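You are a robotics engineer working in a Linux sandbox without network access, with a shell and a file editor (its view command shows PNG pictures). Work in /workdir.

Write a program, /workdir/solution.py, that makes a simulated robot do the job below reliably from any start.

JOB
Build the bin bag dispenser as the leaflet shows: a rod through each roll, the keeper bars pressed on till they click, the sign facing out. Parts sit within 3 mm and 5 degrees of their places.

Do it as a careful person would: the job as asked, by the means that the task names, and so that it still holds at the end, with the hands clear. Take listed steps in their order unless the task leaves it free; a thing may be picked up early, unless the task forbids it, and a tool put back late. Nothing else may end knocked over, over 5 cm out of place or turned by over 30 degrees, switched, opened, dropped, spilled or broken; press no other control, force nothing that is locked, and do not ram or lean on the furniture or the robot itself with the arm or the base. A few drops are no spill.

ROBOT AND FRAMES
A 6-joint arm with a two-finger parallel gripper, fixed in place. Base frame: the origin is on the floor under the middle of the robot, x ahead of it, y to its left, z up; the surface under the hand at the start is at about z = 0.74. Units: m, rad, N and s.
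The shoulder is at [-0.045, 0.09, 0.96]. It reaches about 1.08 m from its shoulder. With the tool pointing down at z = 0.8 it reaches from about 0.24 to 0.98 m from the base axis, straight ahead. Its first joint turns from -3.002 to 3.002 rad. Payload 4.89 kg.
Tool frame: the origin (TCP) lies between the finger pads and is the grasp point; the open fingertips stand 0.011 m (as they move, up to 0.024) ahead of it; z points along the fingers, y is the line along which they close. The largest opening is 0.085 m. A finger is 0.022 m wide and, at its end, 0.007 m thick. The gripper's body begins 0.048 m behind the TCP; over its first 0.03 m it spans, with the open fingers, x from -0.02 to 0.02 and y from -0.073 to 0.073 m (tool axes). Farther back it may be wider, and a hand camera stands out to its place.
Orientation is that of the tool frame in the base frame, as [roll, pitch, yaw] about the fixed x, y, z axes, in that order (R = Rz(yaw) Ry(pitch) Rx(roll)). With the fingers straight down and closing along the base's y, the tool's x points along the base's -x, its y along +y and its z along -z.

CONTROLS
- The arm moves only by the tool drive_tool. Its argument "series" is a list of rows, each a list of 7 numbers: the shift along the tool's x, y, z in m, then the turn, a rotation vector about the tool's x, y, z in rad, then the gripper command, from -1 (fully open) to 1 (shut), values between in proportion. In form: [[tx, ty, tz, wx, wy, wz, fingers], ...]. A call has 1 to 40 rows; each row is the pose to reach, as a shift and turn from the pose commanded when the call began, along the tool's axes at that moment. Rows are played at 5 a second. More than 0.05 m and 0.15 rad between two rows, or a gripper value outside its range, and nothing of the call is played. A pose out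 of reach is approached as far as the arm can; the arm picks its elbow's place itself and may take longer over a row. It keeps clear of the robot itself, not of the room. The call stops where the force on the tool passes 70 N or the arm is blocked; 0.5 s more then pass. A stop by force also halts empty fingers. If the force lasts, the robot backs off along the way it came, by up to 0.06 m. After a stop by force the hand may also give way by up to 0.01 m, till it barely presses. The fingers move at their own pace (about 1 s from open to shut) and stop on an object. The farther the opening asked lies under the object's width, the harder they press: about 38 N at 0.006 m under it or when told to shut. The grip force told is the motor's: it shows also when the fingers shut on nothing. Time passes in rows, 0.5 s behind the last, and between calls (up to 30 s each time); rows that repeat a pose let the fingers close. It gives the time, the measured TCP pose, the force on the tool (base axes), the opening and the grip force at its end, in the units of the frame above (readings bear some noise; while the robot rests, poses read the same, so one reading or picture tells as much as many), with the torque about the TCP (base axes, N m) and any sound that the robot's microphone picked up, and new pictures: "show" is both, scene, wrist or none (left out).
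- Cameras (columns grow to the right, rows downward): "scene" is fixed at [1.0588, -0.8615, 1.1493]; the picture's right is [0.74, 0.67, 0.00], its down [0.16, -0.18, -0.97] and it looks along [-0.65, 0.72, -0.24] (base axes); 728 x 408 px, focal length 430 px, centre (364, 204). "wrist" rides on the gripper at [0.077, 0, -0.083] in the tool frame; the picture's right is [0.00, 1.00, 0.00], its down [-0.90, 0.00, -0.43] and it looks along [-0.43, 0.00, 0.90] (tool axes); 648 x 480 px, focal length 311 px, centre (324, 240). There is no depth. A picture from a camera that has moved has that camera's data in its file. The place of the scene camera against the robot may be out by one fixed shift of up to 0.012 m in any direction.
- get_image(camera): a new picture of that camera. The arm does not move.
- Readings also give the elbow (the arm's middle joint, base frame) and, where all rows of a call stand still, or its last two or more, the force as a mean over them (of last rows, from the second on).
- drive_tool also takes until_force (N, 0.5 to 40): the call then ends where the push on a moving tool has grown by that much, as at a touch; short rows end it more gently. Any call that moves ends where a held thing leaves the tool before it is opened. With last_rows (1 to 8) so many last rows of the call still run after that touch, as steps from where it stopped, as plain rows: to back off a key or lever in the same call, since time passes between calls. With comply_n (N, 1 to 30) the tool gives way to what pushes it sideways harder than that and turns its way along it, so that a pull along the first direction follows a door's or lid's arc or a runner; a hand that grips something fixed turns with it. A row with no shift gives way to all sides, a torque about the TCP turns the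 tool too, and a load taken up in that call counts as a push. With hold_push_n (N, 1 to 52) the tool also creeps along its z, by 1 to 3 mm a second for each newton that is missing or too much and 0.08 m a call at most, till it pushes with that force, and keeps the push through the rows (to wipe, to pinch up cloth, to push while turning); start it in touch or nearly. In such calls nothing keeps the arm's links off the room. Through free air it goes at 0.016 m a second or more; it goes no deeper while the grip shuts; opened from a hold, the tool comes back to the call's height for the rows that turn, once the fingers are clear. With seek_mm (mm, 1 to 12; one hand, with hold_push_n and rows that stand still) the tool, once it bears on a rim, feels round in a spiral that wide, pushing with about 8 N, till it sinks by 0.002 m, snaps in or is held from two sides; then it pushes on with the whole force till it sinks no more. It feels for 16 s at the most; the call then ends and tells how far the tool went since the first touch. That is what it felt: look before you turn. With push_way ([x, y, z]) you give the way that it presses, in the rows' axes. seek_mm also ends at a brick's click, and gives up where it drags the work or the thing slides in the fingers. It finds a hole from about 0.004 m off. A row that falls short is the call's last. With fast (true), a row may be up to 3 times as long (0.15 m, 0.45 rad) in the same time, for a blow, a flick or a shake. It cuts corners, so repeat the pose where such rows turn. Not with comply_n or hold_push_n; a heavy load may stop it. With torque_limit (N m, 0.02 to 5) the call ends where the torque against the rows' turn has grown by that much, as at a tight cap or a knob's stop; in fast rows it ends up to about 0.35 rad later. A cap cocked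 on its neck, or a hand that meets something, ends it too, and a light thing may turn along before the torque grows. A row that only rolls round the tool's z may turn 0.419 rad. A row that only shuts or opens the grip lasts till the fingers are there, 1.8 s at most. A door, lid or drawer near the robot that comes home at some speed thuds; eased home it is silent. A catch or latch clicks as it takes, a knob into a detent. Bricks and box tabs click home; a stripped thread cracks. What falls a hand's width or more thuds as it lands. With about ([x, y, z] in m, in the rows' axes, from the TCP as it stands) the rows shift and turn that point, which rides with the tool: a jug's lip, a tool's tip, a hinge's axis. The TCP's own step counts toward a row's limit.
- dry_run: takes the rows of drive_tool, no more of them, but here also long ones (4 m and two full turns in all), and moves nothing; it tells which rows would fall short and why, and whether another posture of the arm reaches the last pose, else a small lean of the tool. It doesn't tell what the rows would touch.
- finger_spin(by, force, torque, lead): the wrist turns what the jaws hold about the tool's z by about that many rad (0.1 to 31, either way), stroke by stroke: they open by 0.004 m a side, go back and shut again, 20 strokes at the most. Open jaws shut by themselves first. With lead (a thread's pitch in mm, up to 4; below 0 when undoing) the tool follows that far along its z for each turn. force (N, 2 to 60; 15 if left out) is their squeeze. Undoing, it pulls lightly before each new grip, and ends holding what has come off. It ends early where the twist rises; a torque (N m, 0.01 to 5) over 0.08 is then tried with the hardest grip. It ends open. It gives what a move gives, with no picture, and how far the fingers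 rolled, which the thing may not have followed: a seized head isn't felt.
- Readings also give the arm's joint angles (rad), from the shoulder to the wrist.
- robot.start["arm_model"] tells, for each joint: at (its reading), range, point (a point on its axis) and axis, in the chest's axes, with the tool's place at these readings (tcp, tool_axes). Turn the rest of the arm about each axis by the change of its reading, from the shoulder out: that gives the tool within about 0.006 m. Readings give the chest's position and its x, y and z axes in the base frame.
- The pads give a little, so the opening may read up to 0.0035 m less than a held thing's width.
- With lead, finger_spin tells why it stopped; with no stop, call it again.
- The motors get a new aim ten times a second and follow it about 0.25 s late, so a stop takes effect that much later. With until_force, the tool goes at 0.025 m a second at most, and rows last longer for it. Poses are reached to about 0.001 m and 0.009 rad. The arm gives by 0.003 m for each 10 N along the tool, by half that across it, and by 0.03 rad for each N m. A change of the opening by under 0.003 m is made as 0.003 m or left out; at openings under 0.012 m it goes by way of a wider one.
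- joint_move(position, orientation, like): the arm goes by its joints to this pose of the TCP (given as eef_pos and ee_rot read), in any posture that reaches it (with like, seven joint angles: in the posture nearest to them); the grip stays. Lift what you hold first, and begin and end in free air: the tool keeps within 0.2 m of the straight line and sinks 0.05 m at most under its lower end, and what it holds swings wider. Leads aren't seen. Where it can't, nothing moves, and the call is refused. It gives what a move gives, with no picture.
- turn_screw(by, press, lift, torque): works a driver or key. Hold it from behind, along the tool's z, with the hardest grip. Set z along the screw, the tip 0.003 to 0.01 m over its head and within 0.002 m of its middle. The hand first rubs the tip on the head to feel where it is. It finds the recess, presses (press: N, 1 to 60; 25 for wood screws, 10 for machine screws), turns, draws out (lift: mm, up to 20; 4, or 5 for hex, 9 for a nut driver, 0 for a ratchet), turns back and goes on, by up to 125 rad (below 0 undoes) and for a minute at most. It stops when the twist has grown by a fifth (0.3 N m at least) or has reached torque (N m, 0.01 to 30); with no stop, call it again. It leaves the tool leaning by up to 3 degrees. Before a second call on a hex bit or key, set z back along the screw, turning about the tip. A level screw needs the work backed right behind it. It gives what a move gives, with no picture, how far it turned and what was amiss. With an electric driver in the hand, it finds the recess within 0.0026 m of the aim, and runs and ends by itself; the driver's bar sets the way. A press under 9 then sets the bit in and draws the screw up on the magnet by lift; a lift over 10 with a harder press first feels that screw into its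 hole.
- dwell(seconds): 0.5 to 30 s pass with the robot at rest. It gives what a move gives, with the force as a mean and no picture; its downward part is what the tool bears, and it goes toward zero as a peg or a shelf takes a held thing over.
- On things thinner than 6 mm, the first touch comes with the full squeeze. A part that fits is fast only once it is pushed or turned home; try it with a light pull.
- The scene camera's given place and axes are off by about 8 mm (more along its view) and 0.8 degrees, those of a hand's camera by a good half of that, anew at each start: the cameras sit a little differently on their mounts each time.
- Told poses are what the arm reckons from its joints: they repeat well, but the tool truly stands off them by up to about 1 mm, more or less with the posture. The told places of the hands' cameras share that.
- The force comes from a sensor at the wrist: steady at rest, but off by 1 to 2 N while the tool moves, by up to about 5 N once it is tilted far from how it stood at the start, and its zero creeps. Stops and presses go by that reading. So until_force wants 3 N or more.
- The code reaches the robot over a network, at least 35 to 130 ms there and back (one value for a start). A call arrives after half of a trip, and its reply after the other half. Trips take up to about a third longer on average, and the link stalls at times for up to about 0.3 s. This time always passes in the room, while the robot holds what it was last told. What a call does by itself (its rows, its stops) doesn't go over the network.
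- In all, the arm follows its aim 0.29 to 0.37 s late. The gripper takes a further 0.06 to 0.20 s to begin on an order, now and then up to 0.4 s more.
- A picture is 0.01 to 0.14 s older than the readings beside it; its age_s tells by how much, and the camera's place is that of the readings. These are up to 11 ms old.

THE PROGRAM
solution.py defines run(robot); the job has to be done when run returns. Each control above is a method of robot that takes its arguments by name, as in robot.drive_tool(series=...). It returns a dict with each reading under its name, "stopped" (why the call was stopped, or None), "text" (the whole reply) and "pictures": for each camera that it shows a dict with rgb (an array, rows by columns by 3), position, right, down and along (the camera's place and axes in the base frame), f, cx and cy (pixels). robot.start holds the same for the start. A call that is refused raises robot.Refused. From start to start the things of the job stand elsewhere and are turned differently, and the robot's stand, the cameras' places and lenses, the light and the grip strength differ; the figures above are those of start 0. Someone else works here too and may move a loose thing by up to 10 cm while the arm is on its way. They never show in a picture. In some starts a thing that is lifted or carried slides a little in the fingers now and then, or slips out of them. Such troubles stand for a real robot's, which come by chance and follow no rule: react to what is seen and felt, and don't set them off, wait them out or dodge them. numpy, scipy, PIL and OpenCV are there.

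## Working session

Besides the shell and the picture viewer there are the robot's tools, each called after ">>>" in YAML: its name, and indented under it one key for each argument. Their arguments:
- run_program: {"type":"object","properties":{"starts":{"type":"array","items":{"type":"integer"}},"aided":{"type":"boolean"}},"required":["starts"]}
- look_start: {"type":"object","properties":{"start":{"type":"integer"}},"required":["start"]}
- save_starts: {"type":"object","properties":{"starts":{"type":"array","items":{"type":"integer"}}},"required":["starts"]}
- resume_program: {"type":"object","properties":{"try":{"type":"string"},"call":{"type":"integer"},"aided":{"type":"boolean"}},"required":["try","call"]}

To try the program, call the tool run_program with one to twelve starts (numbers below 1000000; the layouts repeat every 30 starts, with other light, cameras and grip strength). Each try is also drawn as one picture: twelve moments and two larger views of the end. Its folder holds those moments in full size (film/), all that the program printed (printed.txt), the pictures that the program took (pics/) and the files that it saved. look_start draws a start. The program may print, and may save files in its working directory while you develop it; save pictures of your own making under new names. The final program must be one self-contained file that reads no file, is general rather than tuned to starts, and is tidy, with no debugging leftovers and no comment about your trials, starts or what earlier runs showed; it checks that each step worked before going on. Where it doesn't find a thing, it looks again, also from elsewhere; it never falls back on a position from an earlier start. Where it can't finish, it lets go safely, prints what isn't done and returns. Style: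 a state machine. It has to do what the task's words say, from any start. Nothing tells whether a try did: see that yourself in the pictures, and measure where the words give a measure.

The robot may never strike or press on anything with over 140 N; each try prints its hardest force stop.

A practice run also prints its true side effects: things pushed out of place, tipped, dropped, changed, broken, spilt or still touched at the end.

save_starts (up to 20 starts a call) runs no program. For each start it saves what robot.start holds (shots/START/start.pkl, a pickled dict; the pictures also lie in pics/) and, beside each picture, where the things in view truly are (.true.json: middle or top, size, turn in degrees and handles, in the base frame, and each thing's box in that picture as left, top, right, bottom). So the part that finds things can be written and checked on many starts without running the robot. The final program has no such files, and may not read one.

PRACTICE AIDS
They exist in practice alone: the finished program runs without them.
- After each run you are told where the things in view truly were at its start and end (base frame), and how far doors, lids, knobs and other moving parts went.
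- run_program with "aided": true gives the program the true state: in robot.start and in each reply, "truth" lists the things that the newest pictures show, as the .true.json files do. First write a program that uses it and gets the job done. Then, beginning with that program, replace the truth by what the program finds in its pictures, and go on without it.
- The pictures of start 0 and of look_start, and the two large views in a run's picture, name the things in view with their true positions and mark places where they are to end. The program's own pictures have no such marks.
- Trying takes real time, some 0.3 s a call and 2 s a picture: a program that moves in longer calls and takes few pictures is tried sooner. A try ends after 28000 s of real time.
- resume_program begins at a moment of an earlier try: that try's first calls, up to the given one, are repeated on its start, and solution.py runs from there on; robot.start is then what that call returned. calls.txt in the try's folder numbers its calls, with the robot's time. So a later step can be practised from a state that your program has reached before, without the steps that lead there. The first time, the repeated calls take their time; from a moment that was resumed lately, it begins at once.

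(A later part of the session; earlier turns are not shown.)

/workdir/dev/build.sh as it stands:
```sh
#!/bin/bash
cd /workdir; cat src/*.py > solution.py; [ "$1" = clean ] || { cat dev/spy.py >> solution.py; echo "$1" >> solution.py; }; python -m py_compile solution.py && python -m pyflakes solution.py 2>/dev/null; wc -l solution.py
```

```bash
cd /workdir; cat src/e_bench.py src/d_arm.py; sed -n 300,322p src/h_job.py
```

```text
# ---------------------------------------------------------------- the things on the table

ON_TABLE = (0.01, 0.01, 0, 0, 0, 0.1)
IN_SLOT = (0.0003, 0.006, 0, 0, 0.03, 0.003)
SUNK = (0, 0.002, 0.004, 0.04, 0.02, 0)
IN_CRADLE = (0.001, 0.008, 0, 0, 0, 0.01)
IN_REST = (0, 0.008, 0, 0, 0, 0)
CROSSWISE = (0.002, 0, 0.002, 0.02, 0, 0.02)
ASTRAY = (0.004, 0.004, 0.004, 0.05, 0.05, 0.05)
IN_HAND = (0.004, 0.0004, 0.004, 0.004, 0.04, 0.004)

STANDING = Pose((0, 0, ROLL_HALF), turn((-math.pi / 2, 0, 0)))


class Bench:
    """What is known of the things on the table."""

    def __init__(self):
        self.table = Part("table", None, local=flat(0, 0, TABLE_Z))
        self.astray = Part("heap", None, self.table)       # carries the parts that lie or lean anyhow
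        self.hand = Part("hand", None)
        self.base = Part("base", base_shape(), self.table)
        self.rack = Part("plate rack", rack_shape(), self.table)
        self.rest = Part("rod rest", rest_shape(), self.table)
        self.leaflet = Part("leaflet", leaflet_shape(), self.table)
        self.plates = [Part("side plate", plate_shape(), self.rack, flat(x, 0, RACK_FLOOR), 0.006)
                       for x in (-RACK_PITCH, 0)]
        self.sign = Part("sign", sign_shape(), self.rack, flat(RACK_PITCH, 0, RACK_FLOOR), 0.004)
        self.rods = [Part("rod", rod_shape(), self.rest, flat(x, 0, REST_ROD_Z), 2 * ROD_R)
                     for x in (-REST_PITCH, 0, REST_PITCH)]
        self.rolls = [Part(f"{name} roll", roll_shape(paint), self.table, STANDING, 2 * ROLL_R)
                      for name, paint in (("blue", BLUE), ("green", GREEN), ("black", BLACK))]
        self.keepers = [Part("keeper bar", keeper_shape(), self.table, width=0.016) for _ in range(2)]
        self.parts = [self.base, self.rack, self.rest, self.leaflet, *self.rolls, *self.keepers,
                      *self.plates, self.sign, *self.rods]
        for part in self.parts:
            part.lost = part.carrier is self.table

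    @property
    def scene(self):
        return [part for part in self.parts if part.known]

    def group(self, part):
        """The part and all that it carries."""
        return [part] + [p for p in self.parts if p is not part and p.goes_with(part) and not p.lost]

    def root(self, part):
        """The thing on the table, or in the hand, that carries the part."""
        return part if part.carrier in (self.table, self.astray, self.hand) else self.root(part.carrier)

    def freedom(self, part):
        if part.carrier is self.hand:
            return Freedom(part, IN_HAND, self.hand.pose)
        if part.carrier in (self.table, self.astray):
            return Freedom(part, ON_TABLE if part.carrier is self.table else ASTRAY, Pose(part.centre))
        if part.round:
            return Freedom(part, IN_REST if part in self.rods else IN_CRADLE, upright(part.pose))
        return Freedom(part, IN_SLOT)

    def refine(self, views, part, reaches=NARROW):
        """Fits the part together with what carries it and what that carries."""
        fit(views, self.scene, [self.freedom(p) for p in self.group(self.root(part)) if not p.threaded], reaches)

    def confirm(self, views, part):
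        """Tells whether the views show the part about where it is thought to be, and if so takes its place from them."""
        if part in self.rods:
            fit(views, self.scene, [Freedom(part, CROSSWISE)])
            return max(evidence(views, self.scene, part).sides, Hunt(views, self.scene, part).merit_of([part.pose])[0]) > 0.35
        group = self.group(self.root(part))
        before = [p.local for p in group]
        for reaches in (NARROW, WIDE):
            self.refine(views, part, reaches)
            if self.borne_out(views, part):
                return True
            for p, local in zip(group, before):
                p.local = local
        return False

    def confirm_held(self, view, part):
        """The same for the held part, which may have slid and swung between the pads."""
        def refined():
            self.refine([view], part, FINE)
            seen = evidence([view], self.scene, part)
            return (seen.sides + seen.ends if seen.ends > 0.3 and seen.colour > 0.5 else 0.0), part.local

        before = part.local
        merit, local = refined()
        shifts = np.array(list(product(np.arange(-12, 12.1, 0.5), (-0.4, 0, 0.4), np.arange(-6, 12.1)))) / 1000
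        for enough, swing in ((1.7, 0), (1.4, 0.25), (1.4, -0.25)):
            if merit < enough:
                part.local = Pose(R=turn((0, swing, 0)), p=(0, 0, 0.015)) @ before.moved(-0.015 * UP)
                for scale in (1, 0.25):
                    align(view, self.scene, part, self.hand.pose, shifts * scale,
                          np.outer(np.arange(-12, 13) * 0.015 * scale, EYE[1]))
                merit, local = max((merit, local), refined(), key=lambda result: result[0] * (1 + 0.1 * (result[1] is local)))
        part.local = local if merit else before
        return merit > 0

    def confirm_as_one(self, view, thing):
        """The same for a thing on the table and all on it, taken as one piece."""
        before = thing.local
        for reaches in (NARROW, WIDE):
            fit([view], self.scene, [self.freedom(thing)], reaches)
            seen = evidence([view], self.scene, *self.group(thing), slack=2.0)
            if seen.sides > 0.5 and seen.ends > 0.3:
                return True
            thing.local = before
        return False

    def borne_out(self, views, part):
        """Tells whether the views bear out the part, by itself or, as they may hide it, with the things on it."""
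        def sound(*parts):
            seen = evidence(views, self.scene, *parts)
            return seen.sides > 0.45 and seen.ends > 0.3 and seen.colour > 0.5

        return sound(part) or sound(*(p for p in self.group(part) if not p.threaded))

    def gone(self, view):
        """The things on the table that the view shows not to be where they were."""
        scene = self.scene
        colours = {p: view.colours(p, scene) for p in scene if p.carrier in (self.table, self.astray) and p is not self.leaflet}
        return [part for part, values in colours.items() if len(values) > 60 and np.mean(values) < 0.2]

    def lose(self, part):
        """Notes that a part has to be looked for."""
        if part.carrier is self.hand:
            part.put_on(self.astray, part.pose.moved(UP * (TABLE_Z + 0.03 - part.centre[2])))
            part.tumbled = True
        else:
            part.berths = [(part.carrier, part.local)]
        for rod in self.rods:
            rod.tumbled |= rod.carrier is part
        part.lost = True

    def calibrate(self, views, reaches, fingers=None):
        freedoms = [self.freedom(part) for part in self.scene]
        fit(views, self.scene, [Freedom(self.table, (0, 0, 0.0005, 0, 0, 0))] + freedoms, reaches, True, fingers)

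    def merit(self, views, scene, parts, slack=1.3):
        return np.mean([np.prod(evidence(views, scene, p, slack=max(slack, 3.0 * (p in self.rods)))) ** (1 / 3) for p in parts])

    def find(self, views, part, centre, reach, slack=1.3):
        """Searches the views for a thing on the table; tells whether they show it."""
        group, start = self.group(part), part.pose
        others = [p for p in self.scene if p not in group]
        round_about = abs(start.R[2, 1]) > 0.9
        yaws = [0.0] if round_about else np.radians(np.arange(0, 360, 4))
        best = None, 0.0
        for rank, motion in enumerate(search(views, group, centre, reach, yaws, 16)):
            if rank >= 2 and best[1] > 0.72:
                break
            part.pose = motion @ start
            if any(part.gap(other, 0.0) < -0.006 for other in others):
                continue
            fit(views, others + group, [self.freedom(part)], WIDE)
            if any(part.gap(other, 0.0) < -0.006 for other in others):
                continue
            merit = self.merit(views, others + group, group, slack)
            if merit > best[1]:
                best = part.pose, merit
        part.lost = best[1] < 0.55
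        part.pose = start if part.lost else best[0]
        return not part.lost

    def find_again(self, views, part, centre, reach):
        """The same for a lost part, which may be back in a berth or lie anyhow."""
        scene = self.scene
        hunt, best = Hunt(views, scene, part), (0.5, None, part.carrier, part.local)
        for in_berth in self.guesses(hunt, centre, reach):
            merit = hunt.merit_of([part.pose], 0.3 if part.threaded else 0.7)[0]
            if part not in self.rods:
                merit = 0.75 * self.merit(views, scene + [part], [part]) + 0.25 * merit
            if in_berth or all(part.gap(other, 0.0) > -0.003 for other in scene if other is not part.carrier):
                best = max(best, (merit + 0.06 * in_berth, in_berth, part.carrier, part.local), key=lambda entry: entry[0])
            part.lost = True
        _, in_berth, part.carrier, part.local = best
        part.lost, part.tumbled = in_berth is None, part.tumbled or not in_berth
        for rod in self.group(part)[1:] if part in self.rolls and in_berth is False else ():
            self.lose(rod)
            self.find_again(views, rod, centre, reach)
            rod.lost = False        # a rod that shows nowhere else is still in its roll
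        return not part.lost

    def guesses(self, hunt, centre, reach):
        """Puts the hunted part in each of its likely places in turn, and yields whether that is a berth."""
        part, views, scene = hunt.part, hunt.views, self.scene + [hunt.part]
        for carrier, local in [berth for berth in part.berths if berth[0] is not self.table] + [part.home]:
            part.carrier, part.local = carrier, local
            if not carrier.known or carrier is self.table and not self.find(views, part, centre, reach):
                continue
            if carrier.shape:
                poses = [part.pose @ Pose((0, shift, 0)) for shift in np.arange(-0.12, 0.12, 0.002)]
                part.pose = poses[hunt.merit_of(poses, 0.3).argmax()]
            if part not in self.rods:
                fit(views, scene, [self.freedom(part)], WIDE)
            yield True
        for pose, half_turn in product(hunt.poses(centre, reach, 5), (0, math.pi)[:1 + (part in self.plates)]):
            part.put_on(self.astray, upright(pose) if part.round else pose)
            part.pose = part.flipped(0, half_turn, 0)
            if part not in self.rods:
                fit(views, scene, [Freedom(part, np.multiply(ASTRAY, 3), Pose(part.centre))], WIDE)
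            for roll in self.rolls if part in self.rods else ():
                if roll.known and part.gap(roll, 0.0) < -0.005 and abs(part.pose.R[:, 1] @ roll.pose.R[:, 1]) > 0.93:
                    part.put_on(roll)
            yield False


# ---------------------------------------------------------------- the arm

class Setback(Exception):
    """A step did not work as it should."""


class Kinematics:
    """The arm in its elbow-up posture: what it reaches, and where its links are then."""

    UPPER, FORE, SIDE, WRIST, TOOL = 0.425, 0.392, 0.134, 0.1, 0.242
    LINK_RADIUS = 0.06
    MAST = (-0.17, -0.16)
    ROLL_LIMIT = 2.99

    def __init__(self, start):
        self.origin = vec(*start["chest position"]) + (0.06, 0.0, 0.0)

    def solve(self, pose):
        """Returns the last joint's angle, the reach to spare and the joints from the elbow on."""
        z = pose.R[:, 2]
        wrist = pose.p - self.TOOL * z - self.origin
        swing = heading_of(wrist) - math.asin(min(1.0, self.SIDE / max(math.hypot(*wrist[:2]), 1e-6)))
        out, side = level(swing), level(swing + math.pi / 2)
        link = unit(np.cross(z, side))
        roll = math.atan2(np.cross(-link, pose.R[:, 0]) @ z, -link @ pose.R[:, 0])
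        fore_end = wrist - self.WRIST * link - self.SIDE * side
        reach = np.linalg.norm(fore_end)
        lift = math.atan2(fore_end[2], fore_end @ out) + math.acos(
            min(1.0, (reach ** 2 + self.UPPER ** 2 - self.FORE ** 2) / (2 * reach * self.UPPER)))
        elbow = self.UPPER * (out * math.cos(lift) + UP * math.sin(lift))
        camera = pose.p + 0.08 * pose.R[:, 0] - 0.1 * z
        spare = min(self.UPPER + self.FORE - 0.006 - reach, reach - 0.17, fore_end @ out - 0.08,
                    0.85 - abs(z @ side), (self.ROLL_LIMIT - abs(roll)) / 8,
                    *(math.dist(point[:2], self.MAST) - 0.13 for point in (elbow, elbow + self.SIDE * side)),
                    *(math.dist(point[:2], self.origin[:2]) - 0.23 for point in (pose.p, camera)))
        joints = [elbow, fore_end, wrist - self.WRIST * link, wrist, wrist + 0.06 * z]
        return roll, spare, np.array(joints) + self.origin

    def spare(self, pose):
        return self.solve(pose)[1]

    def links(self, pose):
        joints = self.solve(pose)[2]
        return np.linspace(joints[:-1], joints[1:], 9).reshape(-1, 3)

    def with_roll(self, p, z, roll):
        """The pose at `p` that points along `z` with the last joint at `roll`."""
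        x = unit(np.cross(level(heading_of(p) + math.pi / 2), z) + 1e-9)
        pose = Pose(p, np.column_stack([x, np.cross(z, x), z]))
        return pose @ Pose(R=turn(UP * (roll - self.solve(pose)[0])))

    def drawn_in(self, pose):
        """The pose shifted level, towards the middle of the arm's range, till the arm reaches it with ease."""
        wrist = pose.p - self.TOOL * pose.R[:, 2] - self.origin
        way = level(heading_of(wrist)) * np.sign(0.5 - math.hypot(*wrist[:2]))
        roll = np.clip(self.solve(pose)[0], 0.06 - self.ROLL_LIMIT, self.ROLL_LIMIT - 0.06)
        for distance in np.arange(0, 0.3, 0.01):
            drawn = self.with_roll(pose.p + way * distance, pose.R[:, 2], roll) if distance else pose
            if self.spare(drawn) > 0.006:
                return drawn
        return pose

    def sweep(self, a, b):
        """A way from a to b that swings round the arm's foot and turns the last joint within its range."""
        def polar(pose):
            wrist = pose.p - self.TOOL * pose.R[:, 2] - self.origin
            azimuth = heading_of(wrist)
            return np.r_[azimuth, math.hypot(*wrist[:2]), pose.p[2], self.solve(pose)[0],
                         turn(-UP * azimuth) @ pose.R[:, 2]]

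        first, last = polar(a), polar(b)

        def way(s):
            azimuth, radius, height, roll, *z = first + s * (last - first)
            z = turn(UP * azimuth) @ unit(z)
            return self.with_roll(np.r_[(self.origin + level(azimuth) * radius + self.TOOL * z)[:2], height], z, roll)

        return way


def straight(a, b):
    swing = rotvec_of(a.R.T @ b.R)
    return lambda s: Pose(a.p + s * (b.p - a.p), a.R @ turn(s * swing))


def distances(a, b):
    return np.linalg.norm(b.p - a.p), np.linalg.norm(rotvec_of(a.R.T @ b.R))


def steps(way, length=0.04):
    """Poses along a way, after its start, near enough to each other to be rows."""
    count = 1
    while True:
        poses = [way(k / count) for k in range(count + 1)]
        excess = (np.array([distances(a, b) for a, b in zip(poses, poses[1:])]) / (length, 0.14)).max()
        if excess <= 1 or count > 200:
            return poses[1:]
        count = math.ceil(count * min(excess, 8))


class Arm:
    """Drives the tool through poses given in the base frame; `aim` is the pose that was last commanded."""

    FULL_OPENING = 0.085

    def __init__(self, robot):
        self.robot, self.sounds = robot, []
        self.read(robot.start)
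        self.aim, self.asked = self.pose, self.opening

    def read(self, reading):
        self.reading = reading
        self.pose = Pose(reading["eef_pos"], Rotation.from_euler("xyz", reading["ee_rot"]).as_matrix())
        if reading.get("heard"):
            self.sounds.append(str(reading["heard"]))

    @property
    def opening(self):
        return self.reading["opening"]

    @property
    def force(self):
        return vec(*self.reading["ft_force"])

    def picture(self):
        return (self.reading.get("pictures") or {}).get("wrist") or \
            self.robot.get_image(camera="wrist")["pictures"]["wrist"]

    def play(self, poses, **options):
        """One call; tells whether all of its rows were played."""
        fingers = float(np.clip(1 - 2 * self.asked / self.FULL_OPENING, -1, 1))
        rows = [[*q.p.tolist(), *rotvec_of(q.R).tolist(), fingers] for q in (self.aim.inv() @ p for p in poses)]
        held = self.opening if self.asked == 0 and self.reading["gripper_force"] > 10 else 0.0
        try:
            self.read(self.robot.drive_tool(series=rows, **options))
        except self.robot.Refused as refusal:
            raise Setback(f"a move was refused ({refusal})") from refusal
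        arrived = not self.reading["stopped"] and not any(key.startswith("out of reach") for key in self.reading)
        if arrived:
            self.aim = straight(poses[-1], self.pose)(0.25 if np.linalg.norm(self.force) < 3 else 0.0)
        else:
            line = [straight(a, b)(s) for a, b in zip([self.aim] + poses, poses) for s in np.linspace(0, 1, 21)]
            self.aim = min(line, key=lambda pose: np.dot(distances(pose, self.pose), (1, 0.05)))
            if distances(self.aim, self.pose)[0] > 0.005:
                self.aim = self.pose
        if held > 0.002 and self.opening < 0.4 * held:
            raise Setback("the part has slipped out of the fingers")
        return arrived

    def grip(self, opening):
        self.asked = opening
        self.play([self.aim])

    def follow(self, poses, rest=2, **options):
        poses = poses + poses[-1:] * rest
        return all(self.play(poses[first:first + 40], **options) for first in range(0, len(poses), 40))

    def move(self, goal, length=0.02, **options):
        if not self.follow(steps(straight(self.aim, goal), length), **options):
            raise Setback("the arm was held up on its way")

    def feel(self, goal, force, length=0.004):
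        """Goes slowly towards the pose; tells whether it got there without meeting that force."""
        return self.follow(steps(straight(self.aim, goal), length), rest=0, until_force=force)
            frame = tilted(Pose(part.centre, part.pose.R), quarter * math.pi / 2)
            width, height = 2 * part.shape.half[[2, 0] if quarter % 2 else [0, 2]]
            pose = straddle(frame @ Pose((0, 0, height / 2 - bite + 0.0115 * math.sin(abs(lean)))),
                            -np.sign(lean) * way * aside, 0, width, way, lean)
            cost = 2 * abs(lean - 0.55) + 20 * aside + 1500 * max(0, 0.006 - bite) - 100 * bite + 3 * (1 - frame.R[2, 2])
            grips.append((cost, Grip(pose, width + 0.013)))
        return grips

    def stands(self, part):
        """Where a flat part can stand on its end and then be taken by its upper edge.

        Returns the holder, how far the part enters it, and (cost, pose on the holder) pairs.
        """
        bench, before, stands = self.bench, part.local, []
        onward = self.shelves() if part is bench.sign else self.places(part)
        if part in bench.plates:
            holder, slots, floor, top = bench.base, self.free_channels(), FLOOR, CHANNEL_TOP
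        else:
            holder, floor, top = bench.rack, RACK_FLOOR, RIB_TOP
            slots = (-RACK_PITCH, 0) if part is bench.sign else (-RACK_PITCH / 2,)
        for x, yaw, way in product(slots, np.arange(0, 4, 1 if part in bench.keepers else 2) * math.pi / 2, BOTH_WAYS):
            stand = flat(x, 0, floor + part.shape.hi[1], yaw) @ Pose(R=turn((way * math.pi / 2, 0, 0)))
            stand, troubles = stand @ Pose(-part.shape.middle), []
```

```bash
cd /workdir; cat dev/spy.py; cat dev/lg; dev/build.sh
```

```text
# ================================================================ development spy (not part of the program)
import pickle, sys, time, traceback
_NAMES={'base':'dispenser base','leaflet':'dispenser leaflet','sign':'colour sign','blue roll':'blue bag roll','green roll':'green bag roll','black roll':'black bag roll'}
class Spy:
    def __init__(s,robot):
        s.r=robot; s.start=robot.start; s.Refused=robot.Refused; s.n=0; s.rec=[]; s.out=open('log.txt','w'); s.truth=robot.start.get('truth') or []; s.t=0; s.pics=0; s.models=[]; s.job=[]; s.plan=None
        s.keep('start',{},robot.start)
    def keep(s,name,kw,l):
        m={k:v for k,v in l.items() if k not in('pictures','text')}
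        if l.get('pictures'):
            m['pictures']={c:dict(p,rgb=cv2.imencode('.png',np.asarray(p['rgb']))[1]) for c,p in l['pictures'].items() if c=='wrist'}; s.truth=l.get('truth') or []; s.pics+=1
        s.rec.append((name,kw,m))
    def drop(s,kw):
        j=s.job[0] if s.job else None; p=j and j.pilot.load; rows=kw['series']
        if not p or not DROPS or len(rows)<9 or 'until_force' in kw: return False
        key=p.name.split()[-1]+('+rod' if len(j.bench.group(p))>1 else '')
        if s.plan is None:
            s.rng=np.random.default_rng(int(abs(s.start['eef_pos'][0])*1e4)+DROPS[0]); s.plan=list(DROPS[1])
        if key not in s.plan: return False
        s.plan.remove(key); k=int(s.rng.integers(max(2,len(rows)//6),len(rows)-1))
        l=s.r.drive_tool(series=rows[:k]); s.n+=1; s.keep('drive_tool',dict(series=rows[:k]),l)
        for g in (1-2*(l['opening']+0.012)/0.085,1):
            kw2=dict(series=[[0,0,0,0,0,0,float(max(g,-1))]]); l=s.r.drive_tool(**kw2); s.n+=1; s.keep('drive_tool',kw2,l)
        s.say(f"    .{s.n} DROP {key} row {k}/{len(rows)} {l['eef_pos']} o={l['opening']}"); s.dropped=dict(l,stopped='dropped'); return True
    def say(s,*a): print(*a,file=s.out); s.out.flush()
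    def __getattr__(s,name):
        def call(**kw):
            if name=='drive_tool' and s.drop(kw): return s.dropped
            l=getattr(s.r,name)(**kw); s.n+=1; s.keep(name,kw,l); s.t=l.get('t',s.t)
            if name=='drive_tool':
                odd=[k[:12]+':'+str(v)[:70] for k,v in l.items() if k.startswith(('out of','heard'))]+(['STOP '+l['stopped'][:60]] if l['stopped'] else [])
                s.say(f"    .{s.n} t={l['t']} {len(kw['series'])}r {kw.get('until_force','')} {l['eef_pos']} F{l['ft_force']} o={l['opening']}",*odd)
            return l
        return call
    def error(s,part):
        ts=[t for t in s.truth if t['name']==_NAMES.get(part.name,part.name)]
        if not ts: return ''
        c=part.pose@(0,0.0965,0.1325) if part.name=='leaflet' else part.centre
        t=min(ts,key=lambda t:np.linalg.norm(c-t['centre']))
        return 'err %s tilt %s'%((part.pose.R.T@(c-t['centre'])*1000).round(1).tolist(),t['tilt'])
def dump_state(j):
    b=j.bench; cam=j.pilot.camera; al=[b.table,b.hand]+b.parts+[b.astray]
    return dict(parts=[(p.local.p.tolist(),p.local.R.tolist(),al.index(p.carrier) if p.carrier else None,p.lost) for p in al],tumbled=[p.tumbled for p in al],
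        cam=(cam.error.p.tolist(),cam.error.R.tolist(),None if cam.grey is None else cam.grey.tolist(),cam.mask_margin),done=[al.index(p) for p in j.done],surveyed=j.surveyed,berths=[[(al.index(c),q.p.tolist(),q.R.tolist()) for c,q in p.berths] for p in al],asked=j.arm.asked)
def load_state(j,s):
    b=j.bench; cam=j.pilot.camera; al=[b.table,b.hand]+b.parts+[b.astray]
    for p,(q,R,c,lost) in zip(al,s['parts']): p.local=Pose(q,R); p.carrier=None if c is None else al[c]; p.lost=lost
    for p,bs in zip(al,s.get('berths',[])): p.berths=[(al[c],Pose(q,R)) for c,q,R in bs]
    for p,t in zip(al,s.get('tumbled',[])): p.tumbled=t
    cam.error=Pose(*s['cam'][:2]); cam.grey=np.float32(s['cam'][2]); cam.mask_margin=s['cam'][3]; j.done={al[i] for i in s['done']}; j.surveyed=s['surveyed']; j.arm.asked=s['asked']
def verdict(spy):
    try:
        ts=spy.r.get_image(camera='scene')['truth']; b=next(t for t in ts if t['name']=='dispenser base'); F=flat(*b['centre'][:2],0,math.radians(b['yaw']))@Pose((0,0.01,0)); out=[]
        want={'side plate':[(x,0,.781) for x in(-.095,.095)],'keeper bar':[(x,0,.815) for x in(-.095,.095)],'rod':[(0,y,.796) for y in(-.072,0,.072)],'colour sign':[(0,-.124,.766)],'blue bag roll':[(0,.072,.792)],'green bag roll':[(0,0,.792)],'black bag roll':[(0,-.072,.792)]}
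        for t in ts:
            if t['name'] in want: e=min((F.inv()@np.array(t['centre'])-w for w in want[t['name']]),key=np.linalg.norm)*1000; out.append('%s %.1f'%(t['name'].split()[0],np.linalg.norm(e))+('(%.1f)'%e[0] if t['name'][-3:] in('rod','oll') else ''))
        spy.say('VERDICT',len(out),', '.join(out))
    except Exception as e: spy.say('VERDICT ?',e)
RESUME=None
_run=run
def run(robot):
    spy=Spy(robot); job=spy.job
    def snap(tag):
        b=job[0].bench; cam=job[0].pilot.camera
        spy.models.append((spy.n,tag,dump_state(job[0])))
    def wrap_(cls,name,show):
        f=getattr(cls,name)
        def g(self,*a,**k):
            r=f(self,*a,**k); show(self,r,*a,**k); return r
        setattr(cls,name,g)
    def ev(b,views,p): return '%d/%d/%d'%tuple(100*np.array(evidence(views,b.scene,p))[:3])
    def on_borne(b,r,views,p): spy.say(f'  seen#{spy.n}',p.name,bool(r),ev(b,views,p),spy.error(p)); snap('seen '+p.name)
    def on_one(b,r,v,p): spy.say(f'  one#{spy.n}',p.name,bool(r),np.round(evidence([v],b.scene,*b.group(p)),2).tolist(),spy.error(p)); snap('one '+p.name)
    def on_find(b,r,views,p,*a,**k): spy.say(f'  find#{spy.n}',p.name,r,ev(b,views,p) if r else '',p.centre.round(3)); snap('find '+p.name)
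    def on_cal(b,r,views,*a,**k): c=views[0].camera.error; spy.say('  cal',(c.p*1000).round(1),(rotvec_of(c.R)*1000).round(1),b.table.pose.p[2].round(4)); snap('cal')
    wrap_(Bench,'borne_out',on_borne); wrap_(Bench,'confirm_as_one',on_one); wrap_(Bench,'find',on_find); wrap_(Bench,'calibrate',on_cal)
    wrap_(Bench,'find_again',lambda b,r,v,p,*a: (spy.say(f'  fallen#{spy.n}',p.name,r,p.carrier.name,p.centre.round(3),p.pose.R[2].round(2),spy.error(p)),snap('fallen')))
    wrap_(View,'blue_field',lambda v,r,*a: spy.say('  blue %.2f'%r)); wrap_(View,'groove',lambda v,r,*a: r and spy.say('  groove %.2f'%r))
    wrap_(Job,'push_rod',lambda j,r,roll,rod,side: (spy.say(f'  pushrod#{spy.n}','at %.1f'%(rod.local.p[1]*1000),'side',side*round(rod.local.R[1,1]),spy.error(rod),spy.error(roll)),snap('rod')))
    wrap_(Job,'choose_grip',lambda j,r,p,*a: spy.say('  grip',p.name,(p.pose.inv()@r.pose).p.round(3),r.pose.R[:,2].round(2),'cpu %.0f'%time.process_time()))
    wrap_(Job,'pushed_along',lambda j,r,*a: spy.say('  pushed',r))
    wrap_(Bench,'gone',lambda b,r,v: r and spy.say('  gone',[p.name for p in r]))
    wrap_(Job,'next_state',lambda j,r: (spy.say('==',r.name,spy.n,'t',spy.t,'cpu %.0f'%time.process_time()),snap('== '+r.name)))
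    wrap_(Job,'seated',lambda j,r,p: (spy.say('  seated',r,(p.local.p*1000).round(1),spy.error(p)),snap('seated')))
    def on_load(j,r,v):
        p=j.pilot.load; spy.say(f'  load#{spy.n}',p.name,ev(j.bench,[v],p),(p.local@p.shape.middle*1000).round(1).tolist(),'pitch %.1f'%math.degrees(math.asin(p.local.R[2,1])),'slope %.1f'%math.degrees(math.asin(p.pose.R[2,1])),spy.error(p)); snap('load')
    wrap_(Job,'measure_load',on_load)
    init=Job.__init__
    def init2(self,r):
        job.append(self); init(self,r)
        if RESUME: load_state(self,RESUME); self.pilot.track()
    Job.__init__=init2
    si=Setback.__init__
    def si2(self,*a): spy.say('!!',*a); snap('setback'); si(self,*a)
    Setback.__init__=si2
    if ONLY:
        fo=Job.first_open
        Job.first_open=lambda j,parts: fo(j,[p for p in parts if ONLY(j,p)])
    try: _run(spy)
    except BaseException:
        spy.say(traceback.format_exc()); print(traceback.format_exc()[-600:])
    finally:
        verdict(spy)
        pickle.dump((spy.rec,spy.models),open('rec.pkl','wb'))
DROPS=None; ONLY=None
#!/bin/bash
# dev/lg RUN_START [from-call] [to-call] : short log
r=${1%_*}; s=${1#*_}; [ "$r" = "$1" ] && s='*'
d=$(ls -d /workdir/runs/$(printf %03d $r)_start$s); awk -v n=${2:-0} -v m=${3:-99999} '{ if (match($0,/^    \.[0-9]+/)) c=substr($0,6,RLENGTH-5)+0; if (c>=n && c<=m) print }' $d/log.txt | ( [ -n "$ALL" ] && cat || grep -vP '^    \.[0-9]* t=[0-9.]* [0-9]*r  .*o=[0-9.]*$' ) | sed 's/STOP stopped in row \([0-9]*\): the force on the tool changed.*/TOUCH \1/' | cut -c1-170
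2399 solution.py
```

```bash
cd /workdir; rm -rf /tmp/src_024; cp -r src /tmp/src_024; cat src/a_geom.py | head -100; cat dev/rp.py
```

```text
import math
from collections import Counter, namedtuple
from enum import Enum
from functools import cached_property, lru_cache
from itertools import islice, product

import cv2
import numpy as np
from scipy.ndimage import distance_transform_edt
from scipy.spatial.transform import Rotation

UP = np.array([0.0, 0.0, 1.0])
EYE = np.eye(3)


# ---------------------------------------------------------------- geometry

def vec(*values):
    return np.array(values, float)


def unit(v):
    return np.asarray(v, float) / np.linalg.norm(v)


def level(heading):
    return vec(math.cos(heading), math.sin(heading), 0.0)


def heading_of(v):
    return math.atan2(v[1], v[0])


def wrap(angle):
    return (angle + math.pi) % (2 * math.pi) - math.pi


def turn(rotvec):
    return cv2.Rodrigues(np.asarray(rotvec, float))[0]


def rotvec_of(R):
    return Rotation.from_matrix(R).as_rotvec()


class Pose:
    """A rigid transform; `a @ b` chains two of them (keeping the axes square) or maps points."""

    def __init__(self, p=(0, 0, 0), R=EYE):
        self.p, self.R = np.array(p, float), np.array(R, float)

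    def __matmul__(self, other):
        if isinstance(other, Pose):
            R = self.R @ other.R
            return Pose(self.p + self.R @ other.p, R @ (1.5 * EYE - 0.5 * R.T @ R))
        return np.asarray(other, float) @ self.R.T + self.p

    def inv(self):
        return Pose(-self.R.T @ self.p, self.R.T)

    def moved(self, shift):
        return Pose(self.p + shift, self.R)

    def at_height(self, z):
        return Pose((self.p[0], self.p[1], z), self.R)

    @property
    def yaw(self):
        return heading_of(self.R[:, 0])


def flat(x, y, z, yaw=0.0):
    return Pose((x, y, z), turn(UP * yaw))


def upright(pose, up=UP):
    """The pose turned about its y axis till its z axis is as near to `up` as can be."""
    y = pose.R[:, 1]
    x = unit(np.cross(y, up))
    return Pose(pose.p, np.column_stack([x, y, np.cross(x, y)]))


def hand_axes(heading, lean=0.0):
    """Tool axes with the fingers down, leaning towards `heading`, the camera behind them."""
    ahead = level(heading)
    z = ahead * math.sin(lean) - UP * math.cos(lean)
    x = -ahead * math.cos(lean) - UP * math.sin(lean)
    return np.column_stack([x, np.cross(z, x), z])


FINGER_HALF = 0.011      # half the width of a finger


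def tips_ahead(opening):
    """How far the fingertips stand ahead of the TCP at this opening."""
    return math.sqrt(0.0575 ** 2 - (opening / 2 - 0.0057) ** 2) - 0.033

"""offline: restore a Job at a snapshot of a run"""
import glob
exec(open('dev/lib.py').read())
_s=open('dev/spy.py').read(); exec(_s[:_s.index('RESUME=None')])
def rundir(r):
    a=str(r).split('_'); return glob.glob(f'runs/{int(a[0]):03d}_start'+(a[1] if len(a)>1 else '*'))[0]
def dec(l):
    l=dict(l)
    if l.get('pictures'): l['pictures']={c:dict(p,rgb=cv2.imdecode(p['rgb'],1)) if np.ndim(p['rgb'])<3 else p for c,p in l['pictures'].items()}
    return l
class Stop(Exception): pass
class Fake:
    class Refused(Exception): pass
    def __init__(s,rec,n=0): s.rec=rec; s.start=dec(rec[0][2]); s.n=n; s.live=False
    def __getattr__(s,name):
        def call(**kw):
            if not s.live or s.n+1>=len(s.rec) or s.rec[s.n+1][0]!=name: raise Stop((s.n,name))
            s.n+=1; return dec(s.rec[s.n][2])
        return call
class Run:
    def __init__(s,r): s.dir=rundir(r); s.rec,s.models=pickle.load(open(s.dir+'/rec.pkl','rb'))
    def snap(s,n,tag=''):
        c=[m for m in s.models if m[0]<=n and tag in m[1]]
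        return c[-1]
    def job(s,n,tag=''):
        m=s.snap(n,tag); f=Fake(s.rec,n); j=Job(f); load_state(j,m[2])
        k=n
        while 'eef_pos' not in s.rec[k][2]: k-=1
        j.arm.read(dec(s.rec[k][2]))
        if s.rec[n][2].get('pictures'): j.arm.pose=told_pose(s.rec[n][2]['pictures']['wrist'])@j.pilot.camera.mount.inv()
        j.arm.aim=j.arm.pose; j.pilot.track(); return j
    def view(s,n,j):
        k=n
        while 'opening' not in s.rec[k][2]: k-=1
        return View(dec(s.rec[n][2])['pictures']['wrist'],s.rec[k][2]['opening'],j.pilot.camera)
    def show(s,ns,scale=1,tag='',crop=None):
        ims=[]
        for n in ns:
            j=s.job(n,tag); im=draw(s.view(n,j),j.bench.scene,scale=scale)
            if crop: im=im[crop[1]*scale:crop[3]*scale,crop[0]*scale:crop[2]*scale].copy()
            cv2.putText(im,str(n),(5,18),0,0.6,(0,255,255),2); ims.append(im)
        return ims
def save(ims,cols=2,path='v/a.png'):
    while len(ims)%cols and len(ims)>cols: ims=ims+[ims[0]*0]
    cv2.imwrite(path,np.vstack([np.hstack(ims[i:i+cols]) for i in range(0,len(ims),cols)]))
if __name__=='__main__' and len(sys.argv)>2 and sys.argv[0].endswith('rp.py'):
    save(Run(sys.argv[1]).show([int(a) for a in sys.argv[2:]],scale=2 if len(sys.argv)==3 else 1))
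```

>>> run_program:
  starts: [8,9,12,13,15,16]
  aided: true

```text
start 8: the program ran to its end; ended at 1269 s after 550 calls; force stops 0; side effects: none; picture: runs/024_start8/film.png
truly, at the start (base frame, m): dispenser base middle [0.424, 0.315, 0.752], turned -41.0 degrees; side plate middle [0.562, 0.21, 0.779], turned -39.0 degrees; side plate middle [0.597, 0.182, 0.779], turned -39.0 degrees; rod middle [0.245, 0.483, 0.76], turned -40.0 degrees; black bag roll middle [0.205, 0.55, 0.822], turned -18.0 degrees; rod middle [0.276, 0.457, 0.76], turned -40.0 degrees; green bag roll middle [0.273, 0.641, 0.822], turned 113.0 degrees; rod middle [0.306, 0.432, 0.76], turned -40.0 degrees; blue bag roll middle [0.124, 0.608, 0.822], turned 82.0 degrees; colour sign middle [0.632, 0.153, 0.764], turned -129.0 degrees; keeper bar middle [0.754, 0.181, 0.748], turned 142.0 degrees; keeper bar middle [0.699, 0.014, 0.748], turned -28.0 degrees; plate rack middle [0.597, 0.182, 0.75], turned -39.0 degrees; dispenser leaflet middle [0.663, 0.488, 0.873], turned -37.0 degrees; rod rest middle [0.276, 0.457, 0.751], turned 50.0 degrees
truly, at the end (base frame, m): dispenser base middle [0.424, 0.315, 0.752], turned -41.0 degrees; side plate middle [0.502, 0.26, 0.781], turned -41.0 degrees; side plate middle [0.36, 0.385, 0.781], turned -41.0 degrees; rod middle [0.431, 0.322, 0.796], turned 49.0 degrees; black bag roll middle [0.382, 0.27, 0.792], turned 48.0 degrees; green bag roll middle [0.43, 0.323, 0.792], turned -131.0 degrees; rod middle [0.384, 0.268, 0.796], turned 49.0 degrees; blue bag roll middle [0.477, 0.377, 0.792], turned 49.0 degrees; colour sign middle [0.349, 0.229, 0.766], turned -41.0 degrees; keeper bar middle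 [0.502, 0.26, 0.815], turned 139.0 degrees; keeper bar middle [0.36, 0.385, 0.815], turned 139.0 degrees; plate rack middle [0.596, 0.182, 0.75], turned -39.0 degrees; rod rest middle [0.276, 0.457, 0.751], turned 50.0 degrees; dispenser leaflet middle [0.663, 0.488, 0.873], turned -37.0 degrees
Setback while trying to push the rod through the roll: the rod does not slide through the green roll.
Setback while trying to lay a roll in the rack: the black roll sits askew in the fingers.
Setback while trying to stand the sign in its slot: the sign is not where it was.
Setback while trying to stand the sign in its slot: the sign is not where it was.
Setback while trying to stand the sign in its slot: the sign is not where it was.
Setback while trying to stand the sign in its slot: the sign is not where it was.
Setback while trying to stand the sign in its slot: the sign is not where it was.
Setback while trying to stand the sign in its slot: the sign is not where it was.
Not done: sign.

start 9: the program ran to its end; ended at 878 s after 384 calls; force stops 0; side effects: none; picture: runs/024_start9/film.png
truly, at the start (base frame, m): dispenser base middle [0.527, 0.509, 0.752], turned -39.0 degrees; side plate middle [0.617, 0.339, 0.779], turned -56.0 degrees; side plate middle [0.642, 0.302, 0.779], turned -56.0 degrees; rod middle [0.301, 0.682, 0.76], turned -38.0 degrees; black bag roll middle [0.133, 0.669, 0.822], turned 104.0 degrees; rod middle [0.332, 0.657, 0.76], turned -38.0 degrees; green bag roll middle [0.414, 0.875, 0.822], turned 92.0 degrees; rod middle [0.364, 0.632, 0.76], turned -38.0 degrees; blue bag roll middle [0.26, 0.814, 0.822], turned 4.0 degrees; colour sign middle [0.667, 0.265, 0.764], turned -146.0 degrees; keeper bar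 middle [0.711, 0.206, 0.748], turned -45.0 degrees; keeper bar middle [0.878, 0.24, 0.748], turned 113.0 degrees; rod rest middle [0.333, 0.656, 0.751], turned 52.0 degrees
truly, at the end (base frame, m): dispenser base middle [0.527, 0.509, 0.752], turned -39.0 degrees; side plate middle [0.608, 0.458, 0.781], turned -39.0 degrees; side plate middle [0.46, 0.577, 0.781], turned -39.0 degrees; rod middle [0.489, 0.462, 0.796], turned -129.0 degrees; black bag roll middle [0.488, 0.463, 0.792], turned -129.0 degrees; rod middle [0.58, 0.573, 0.796], turned -129.0 degrees; green bag roll middle [0.533, 0.518, 0.792], turned -129.0 degrees; rod middle [0.535, 0.517, 0.796], turned -129.0 degrees; blue bag roll middle [0.58, 0.575, 0.792], turned -129.0 degrees; colour sign middle [0.455, 0.421, 0.766], turned -39.0 degrees; keeper bar middle [0.46, 0.577, 0.815], turned 141.0 degrees; keeper bar middle [0.608, 0.458, 0.815], turned -39.0 degrees; dispenser leaflet middle [0.712, 0.684, 0.873], turned -45.0 degrees; plate rack middle [0.641, 0.303, 0.75], turned -56.0 degrees
The dispenser is built.

start 12: the program ran to its end; ended at 969 s after 439 calls; force stops 0; side effects: none; picture: runs/024_start12/film.png
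truly, at the start (base frame, m): dispenser base middle [0.413, 0.445, 0.752], turned -44.0 degrees; side plate middle [0.504, 0.301, 0.779], turned -55.0 degrees; side plate middle [0.53, 0.264, 0.779], turned -55.0 degrees; rod middle [0.207, 0.583, 0.76], turned -54.0 degrees; black bag roll middle [0.165, 0.69, 0.822], turned 53.0 degrees; rod middle [0.231, 0.55, 0.76], turned -54.0 degrees; green bag roll middle [0.12, 0.61, 0.822], turned 14.0 degrees; rod middle [0.254, 0.518, 0.76], turned -54.0 degrees; blue bag roll middle [0.012, 0.668, 0.822], turned -149.0 degrees; colour sign middle [0.556, 0.228, 0.764], turned -145.0 degrees; keeper bar middle [0.633, 0.216, 0.748], turned -45.0 degrees; keeper bar middle [0.758, 0.28, 0.748], turned -48.0 degrees; plate rack middle [0.53, 0.264, 0.75], turned -55.0 degrees; rod rest middle [0.232, 0.549, 0.751], turned 36.0 degrees; dispenser leaflet middle [0.565, 0.642, 0.873], turned -45.0 degrees
truly, at the end (base frame, m): dispenser base middle [0.413, 0.445, 0.752], turned -44.0 degrees; side plate middle [0.489, 0.386, 0.781], turned -44.0 degrees; side plate middle [0.352, 0.518, 0.781], turned -44.0 degrees; rod middle [0.37, 0.401, 0.796], turned 46.0 degrees; black bag roll middle [0.37, 0.401, 0.792], turned -134.0 degrees; rod middle [0.469, 0.505, 0.796], turned -134.0 degrees; green bag roll middle [0.421, 0.453, 0.792], turned -134.0 degrees; rod middle [0.421, 0.451, 0.796], turned -134.0 degrees; blue bag roll middle [0.47, 0.505, 0.792], turned -134.0 degrees; colour sign middle [0.334, 0.363, 0.766], turned -44.0 degrees; keeper bar middle [0.489, 0.386, 0.815], turned -44.0 degrees; keeper bar middle [0.352, 0.518, 0.815], turned -44.0 degrees; dispenser leaflet middle [0.565, 0.642, 0.873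], turned -45.0 degrees; plate rack middle [0.529, 0.265, 0.75], turned -55.0 degrees; rod rest middle [0.232, 0.549, 0.751], turned 36.0 degrees
Setback while trying to push the rod through the roll: the rod does not slide through the black roll.
Setback while trying to push the rod through the roll: the rod does not slide through the black roll.
The dispenser is built.

start 13: the program ran to its end; ended at 580 s after 320 calls; force stops 0; side effects: none; picture: runs/024_start13/film.png
truly, at the start (base frame, m): dispenser base middle [0.465, 0.446, 0.752], turned 47.0 degrees; side plate middle [0.613, 0.32, 0.779], turned -42.0 degrees; side plate middle [0.647, 0.29, 0.779], turned -42.0 degrees; rod middle [0.332, 0.668, 0.76], turned -51.0 degrees; black bag roll middle [0.262, 0.711, 0.822], turned 47.0 degrees; rod middle [0.357, 0.637, 0.76], turned -51.0 degrees; green bag roll middle [0.205, 0.659, 0.822], turned -32.0 degrees; rod middle [0.382, 0.606, 0.76], turned -51.0 degrees; blue bag roll middle [0.334, 0.798, 0.822], turned 60.0 degrees; colour sign middle [0.68, 0.26, 0.764], turned -132.0 degrees; keeper bar middle [0.767, 0.275, 0.748], turned -45.0 degrees; keeper bar middle [0.75, 0.177, 0.748], turned -39.0 degrees; plate rack middle [0.647, 0.29, 0.75], turned -42.0 degrees
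truly, at the end (base frame, m): dispenser base middle [0.465, 0.447, 0.752], turned 47.0 degrees; side plate middle [0.523, 0.523, 0.781], turned 47.0 degrees; side plate middle [0.393, 0.385, 0.781], turned 47.0 degrees; rod middle [0.331, 0.668, 0.76], turned -51.0 degrees; black bag roll middle [0.262, 0.711, 0.822], turned 47.0 degrees; rod middle [0.357, 0.637, 0.76], turned -51.0 degrees; green bag roll middle [0.205, 0.659, 0.822], turned -32.0 degrees; rod middle [0.382, 0.606, 0.76], turned -51.0 degrees; blue bag roll middle [0.334, 0.798, 0.822], turned 60.0 degrees; colour sign middle [0.68, 0.26, 0.764], turned -132.0 degrees; keeper bar middle [0.767, 0.275, 0.748], turned -45.0 degrees; keeper bar middle [0.75, 0.177, 0.748], turned -39.0 degrees; plate rack middle [0.647, 0.29, 0.75], turned -42.0 degrees; rod rest middle [0.357, 0.636, 0.751], turned 39.0 degrees
Setback while trying to stand a side plate in its channel: the side plate does not go home.
Setback while trying to stand a side plate in its channel: the side plate does not go home.
Not done: side plate, blue roll, green roll, black roll, keeper bar, keeper bar, sign.

start 15: the program ran to its end; ended at 869 s after 418 calls; force stops 0; side effects: none; picture: runs/024_start15/film.png
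truly, at the start (base frame, m): dispenser base middle [0.598, 0.462, 0.752], turned -44.0 degrees; side plate middle [0.664, 0.271, 0.779], turned -50.0 degrees; side plate middle [0.693, 0.237, 0.779], turned -50.0 degrees; rod middle [0.345, 0.64, 0.76], turned -43.0 degrees; black bag roll middle [0.347, 0.433, 0.822], turned 26.0 degrees; rod middle [0.374, 0.613, 0.76], turned -43.0 degrees; green bag roll middle [0.28, 0.758, 0.822], turned 91.0 degrees; rod middle [0.403, 0.585, 0.76], turned -43.0 degrees; blue bag roll middle [0.274, 0.476, 0.822], turned -125.0 degrees; colour sign middle [0.722, 0.203, 0.764], turned -140.0 degrees; keeper bar middle [0.849, 0.171, 0.748], turned -44.0 degrees; keeper bar middle [0.768, 0.158, 0.748], turned -52.0 degrees; plate rack middle [0.693, 0.237, 0.75], turned -50.0 degrees
truly, at the end (base frame, m): dispenser base middle [0.598, 0.462, 0.752], turned -44.0 degrees; side plate middle [0.673, 0.403, 0.781], turned -44.0 degrees; side plate middle [0.537, 0.536, 0.781], turned -44.0 degrees; rod middle [0.555, 0.417, 0.796], turned 46.0 degrees; black bag roll middle [0.555, 0.417, 0.792], turned 45.0 degrees; rod middle [0.655, 0.521, 0.796], turned 46.0 degrees; green bag roll middle [0.605, 0.47, 0.792], turned -134.0 degrees; rod middle [0.605, 0.469, 0.796], turned 46.0 degrees; blue bag roll middle [0.655, 0.521, 0.792], turned -134.0 degrees; colour sign middle [0.518, 0.38, 0.766], turned -44.0 degrees; keeper bar middle [0.673, 0.403, 0.815], turned -44.0 degrees; keeper bar middle [0.537, 0.536, 0.815], turned 136.0 degrees; dispenser leaflet middle [0.747, 0.648, 0.873], turned -45.0 degrees; plate rack middle [0.692, 0.237, 0.75], turned -50.0 degrees
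Setback while trying to stand a side plate in its channel: the part has slipped out of the fingers.
Setback while trying to push the rod through the roll: the rod does not slide through the blue roll.
Setback while trying to push the rod through the roll: the rod does not slide through the black roll.
The dispenser is built.

start 16: the program ran to its end; ended at 1194 s after 610 calls; force stops 0; side effects: none; picture: runs/024_start16/film.png
truly, at the start (base frame, m): dispenser base middle [0.501, 0.469, 0.752], turned -46.0 degrees; side plate middle [0.633, 0.357, 0.779], turned -45.0 degrees; side plate middle [0.665, 0.325, 0.779], turned -45.0 degrees; rod middle [0.297, 0.695, 0.76], turned -42.0 degrees; black bag roll middle [0.205, 0.793, 0.822], turned 122.0 degrees; rod middle [0.327, 0.668, 0.76], turned -42.0 degrees; green bag roll middle [0.296, 0.879, 0.822], turned -61.0 degrees; rod middle [0.356, 0.641, 0.76], turned -42.0 degrees; blue bag roll middle [0.108, 0.719, 0.822], turned 122.0 degrees; colour sign middle [0.697, 0.293, 0.764], turned -135.0 degrees; keeper bar middle [0.793, 0.15, 0.748], turned 129.0 degrees; keeper bar middle [0.841, 0.326, 0.748], turned -62.0 degrees; rod rest middle [0.328, 0.667, 0.751], turned 48.0 degrees
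truly, at the end (base frame, m): dispenser base middle [0.501, 0.469, 0.752], turned -46.0 degrees; side plate middle [0.574, 0.407, 0.781], turned -46.0 degrees; side plate middle [0.442, 0.544, 0.781], turned -46.0 degrees; rod middle [0.456, 0.426, 0.796], turned -136.0 degrees; black bag roll middle [0.457, 0.426, 0.792], turned 44.0 degrees; rod middle [0.56, 0.524, 0.796], turned 44.0 degrees; green bag roll middle [0.509, 0.476, 0.792], turned 44.0 degrees; rod middle [0.508, 0.475, 0.796], turned 44.0 degrees; blue bag roll middle [0.559, 0.524, 0.792], turned -136.0 degrees; colour sign middle [0.42, 0.39, 0.766], turned -46.0 degrees; keeper bar middle [0.574, 0.407, 0.815], turned -46.0 degrees; keeper bar middle [0.442, 0.544, 0.815], turned -46.0 degrees; plate rack middle [0.667, 0.322, 0.75], turned -45.0 degrees; rod rest middle [0.328, 0.667, 0.751], turned 48.0 degrees
Setback while trying to push the rod through the roll: the rod does not slide through the blue roll.
Setback while trying to push the rod through the roll: the rod does not slide through the green roll.
Setback while trying to stand the sign in its slot: there is no room to put the sign down.
Setback while trying to stand the sign in its slot: there is no room to put the sign down.
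Setback while trying to stand the sign in its slot: the sign does not go home.
Setback while trying to stand the sign in its slot: there is no room to put the sign down.
Setback while trying to stand the sign in its slot: the sign does not go home.
Setback while trying to stand the sign in its slot: the sign does not go home.
Not done: sign.
```

```bash
cd /workdir; for s in 8 9 12 13 15 16; do echo "--- $s"; grep -E "VERDICT|pushrod|seated|!!" runs/024_start$s/log.txt | cut -c1-220; done
```

```text
--- 8
  seated True [95.  0.  8.] err [0.9, -0.6, -0.7] tilt 0
  seated False [-95.5  -0.8   6.1] err [-0.2, -0.4, -2.6] tilt 0
  seated True [-95.   0.   8.] err [-0.9, 0.2, -0.7] tilt 0
  pushrod#146 at -1.0 side 1.0 err [-0.2, 1.2, -0.4] tilt 90 err [-0.7, -2.3, -0.9] tilt 90
!! the rod does not slide through the green roll
  pushrod#277 at -0.8 side 1.0 err [-0.4, 0.3, -0.4] tilt 90 err [-0.5, -1.6, -0.9] tilt 90
!! the black roll sits askew in the fingers
  pushrod#379 at -1.1 side 1.0 err [0.2, 0.9, -0.4] tilt 90 err [-1.1, -1.8, -0.9] tilt 90
!! the sign is not where it was
!! the sign is not where it was
!! the sign is not where it was
!! the sign is not where it was
!! the sign is not where it was
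!! the sign is not where it was
VERDICT 10 side 0.3, side 1.1, rod 0.7(0.7), black 2.2(-2.2), green 0.7(-0.7), rod 0.7(0.6), blue 0.8(-0.7), colour 0.2, keeper 0.3, keeper 1.1
--- 9
  seated True [95.  0.  8.] err [0.1, -1.4, 0.4] tilt 0
  seated True [-95.   0.   8.] err [-0.4, 0.1, 0.4] tilt 0
  pushrod#124 at -0.5 side 1.0 err [1.4, 0.9, 0.7] tilt 90 err [-1.1, -1.9, 0.2] tilt 90
  pushrod#202 at -1.0 side 1.0 err [-0.1, 0.4, 0.7] tilt 90 err [-0.2, -1.6, 0.2] tilt 90
  pushrod#280 at -0.6 side 1.0 err [-0.5, 1.0, 0.7] tilt 90 err [-0.1, -1.2, 0.2] tilt 90
  seated True [   0. -124.    8.] err [-0.3, -0.4, 0.4] tilt 0
VERDICT 11 side 1.3, side 0.7, rod 1.6(0.0), black 2.2(-1.4), rod 1.4(0.9), green 1.3(-1.0), rod 1.7(1.2), blue 2.7(-0.3), colour 0.6, keeper 0.7, keeper 1.3
--- 12
  seated True [95.  0.  8.] err [-0.9, -1.3, 1.5] tilt 0
  seated True [-95.   0.   8.] err [-0.4, -0.7, 1.5] tilt 0
  pushrod#125 at -0.1 side 1.0 err [0.4, -0.9, 0.8] tilt 90 err [0.4, -0.7, 1.3] tilt 90
  pushrod#203 at -0.2 side 1.0 err [0.8, -0.4, 1.8] tilt 90 err [0.2, -1.1, 1.3] tilt 90
!! the rod does not slide through the black roll
!! the rod does not slide through the black roll
  pushrod#344 at 0.1 side 1.0 err [1.5, -0.9, 1.8] tilt 90 err [0.7, -0.5, 1.3] tilt 90
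  seated True [   0. -124.    8.] err [-1.3, 0.5, 1.5] tilt 0
VERDICT 11 side 0.7, side 0.4, rod 0.6(-0.4), black 0.6(-0.4), rod 1.4(-1.4), green 1.3(0.2), rod 1.6(1.6), blue 1.0(-0.7), colour 0.2, keeper 0.7, keeper 0.4
--- 13
  seated True [95.  0.  8.] err [0.1, -1.1, 0.1] tilt 0
  seated False [-95.5   0.1   0. ] err [0.5, -0.4, -7.9] tilt 0
!! the side plate does not go home
  seated False [-95.6  -0.9  -0.2] err [-0.6, -0.6, -8.1] tilt 0
  seated False [-95.4  -0.9  -0.5] err [-0.3, -0.3, -8.4] tilt 0
  seated False [-95.5  -0.7  -0.2] err [0.1, -0.2, -8.0] tilt 0
!! the side plate does not go home
  seated False [-96.6  -1.2   0.4] err [-2.4, -2.1, -7.4] tilt 0
VERDICT 8 side 0.6, side 0.7, black 395.5(54.6), green 326.9(-22.3), blue 305.0(167.4), colour 171.1, keeper 354.9, keeper 418.3
--- 15
  seated True [95.  0.  8.] err [-0.3, -0.4, 0.9] tilt 0
!! the part has slipped out of the fingers
  seated False [-95.5  -2.1   5. ] err [0.4, -1.2, -2.2] tilt 0
  seated True [-95.   0.   8.] err [0.9, -1.0, 0.9] tilt 0
!! the rod does not slide through the blue roll
  pushrod#245 at -0.1 side 1.0 err [0.4, 0.4, 0.2] tilt 90 err [-0.4, -0.3, 0.7] tilt 90
!! the rod does not slide through the black roll
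  seated True [   0. -124.    8.] err [-0.3, -0.4, 0.9] tilt 0
VERDICT 11 side 0.3, side 0.9, rod 0.4(0.3), black 0.4(0.3), rod 0.0(0.0), green 0.8(-0.5), rod 0.2(0.2), blue 0.0(0.0), colour 0.8, keeper 0.3, keeper 0.9
--- 16
  seated True [95.  0.  8.] err [0.7, 1.1, 0.7] tilt 0
  seated True [-95.   0.   8.] err [1.4, 1.0, 0.7] tilt 0
!! the rod does not slide through the blue roll
  pushrod#133 at 1.0 side 1.0 err [-0.5, -0.6, -0.0] tilt 90 err [0.5, -0.3, 0.5] tilt 90
!! the rod does not slide through the green roll
  pushrod#220 at 1.0 side 1.0 err [-1.0, -0.2, -0.0] tilt 90 err [1.0, -0.8, 0.5] tilt 90
  pushrod#298 at 0.4 side 1.0 err [-0.1, -0.8, -0.0] tilt 90 err [0.8, -0.3, 0.5] tilt 90
!! there is no room to put the sign down
!! there is no room to put the sign down
!! the sign does not go home
!! there is no room to put the sign down
!! the sign does not go home
!! the sign does not go home
VERDICT 8 side 0.6, rod 0.4(-0.3), black 0.6(0.4), green 0.8(0.5), blue 2.2(0.7), colour 1.0, keeper 0.6, keeper 0.3
```

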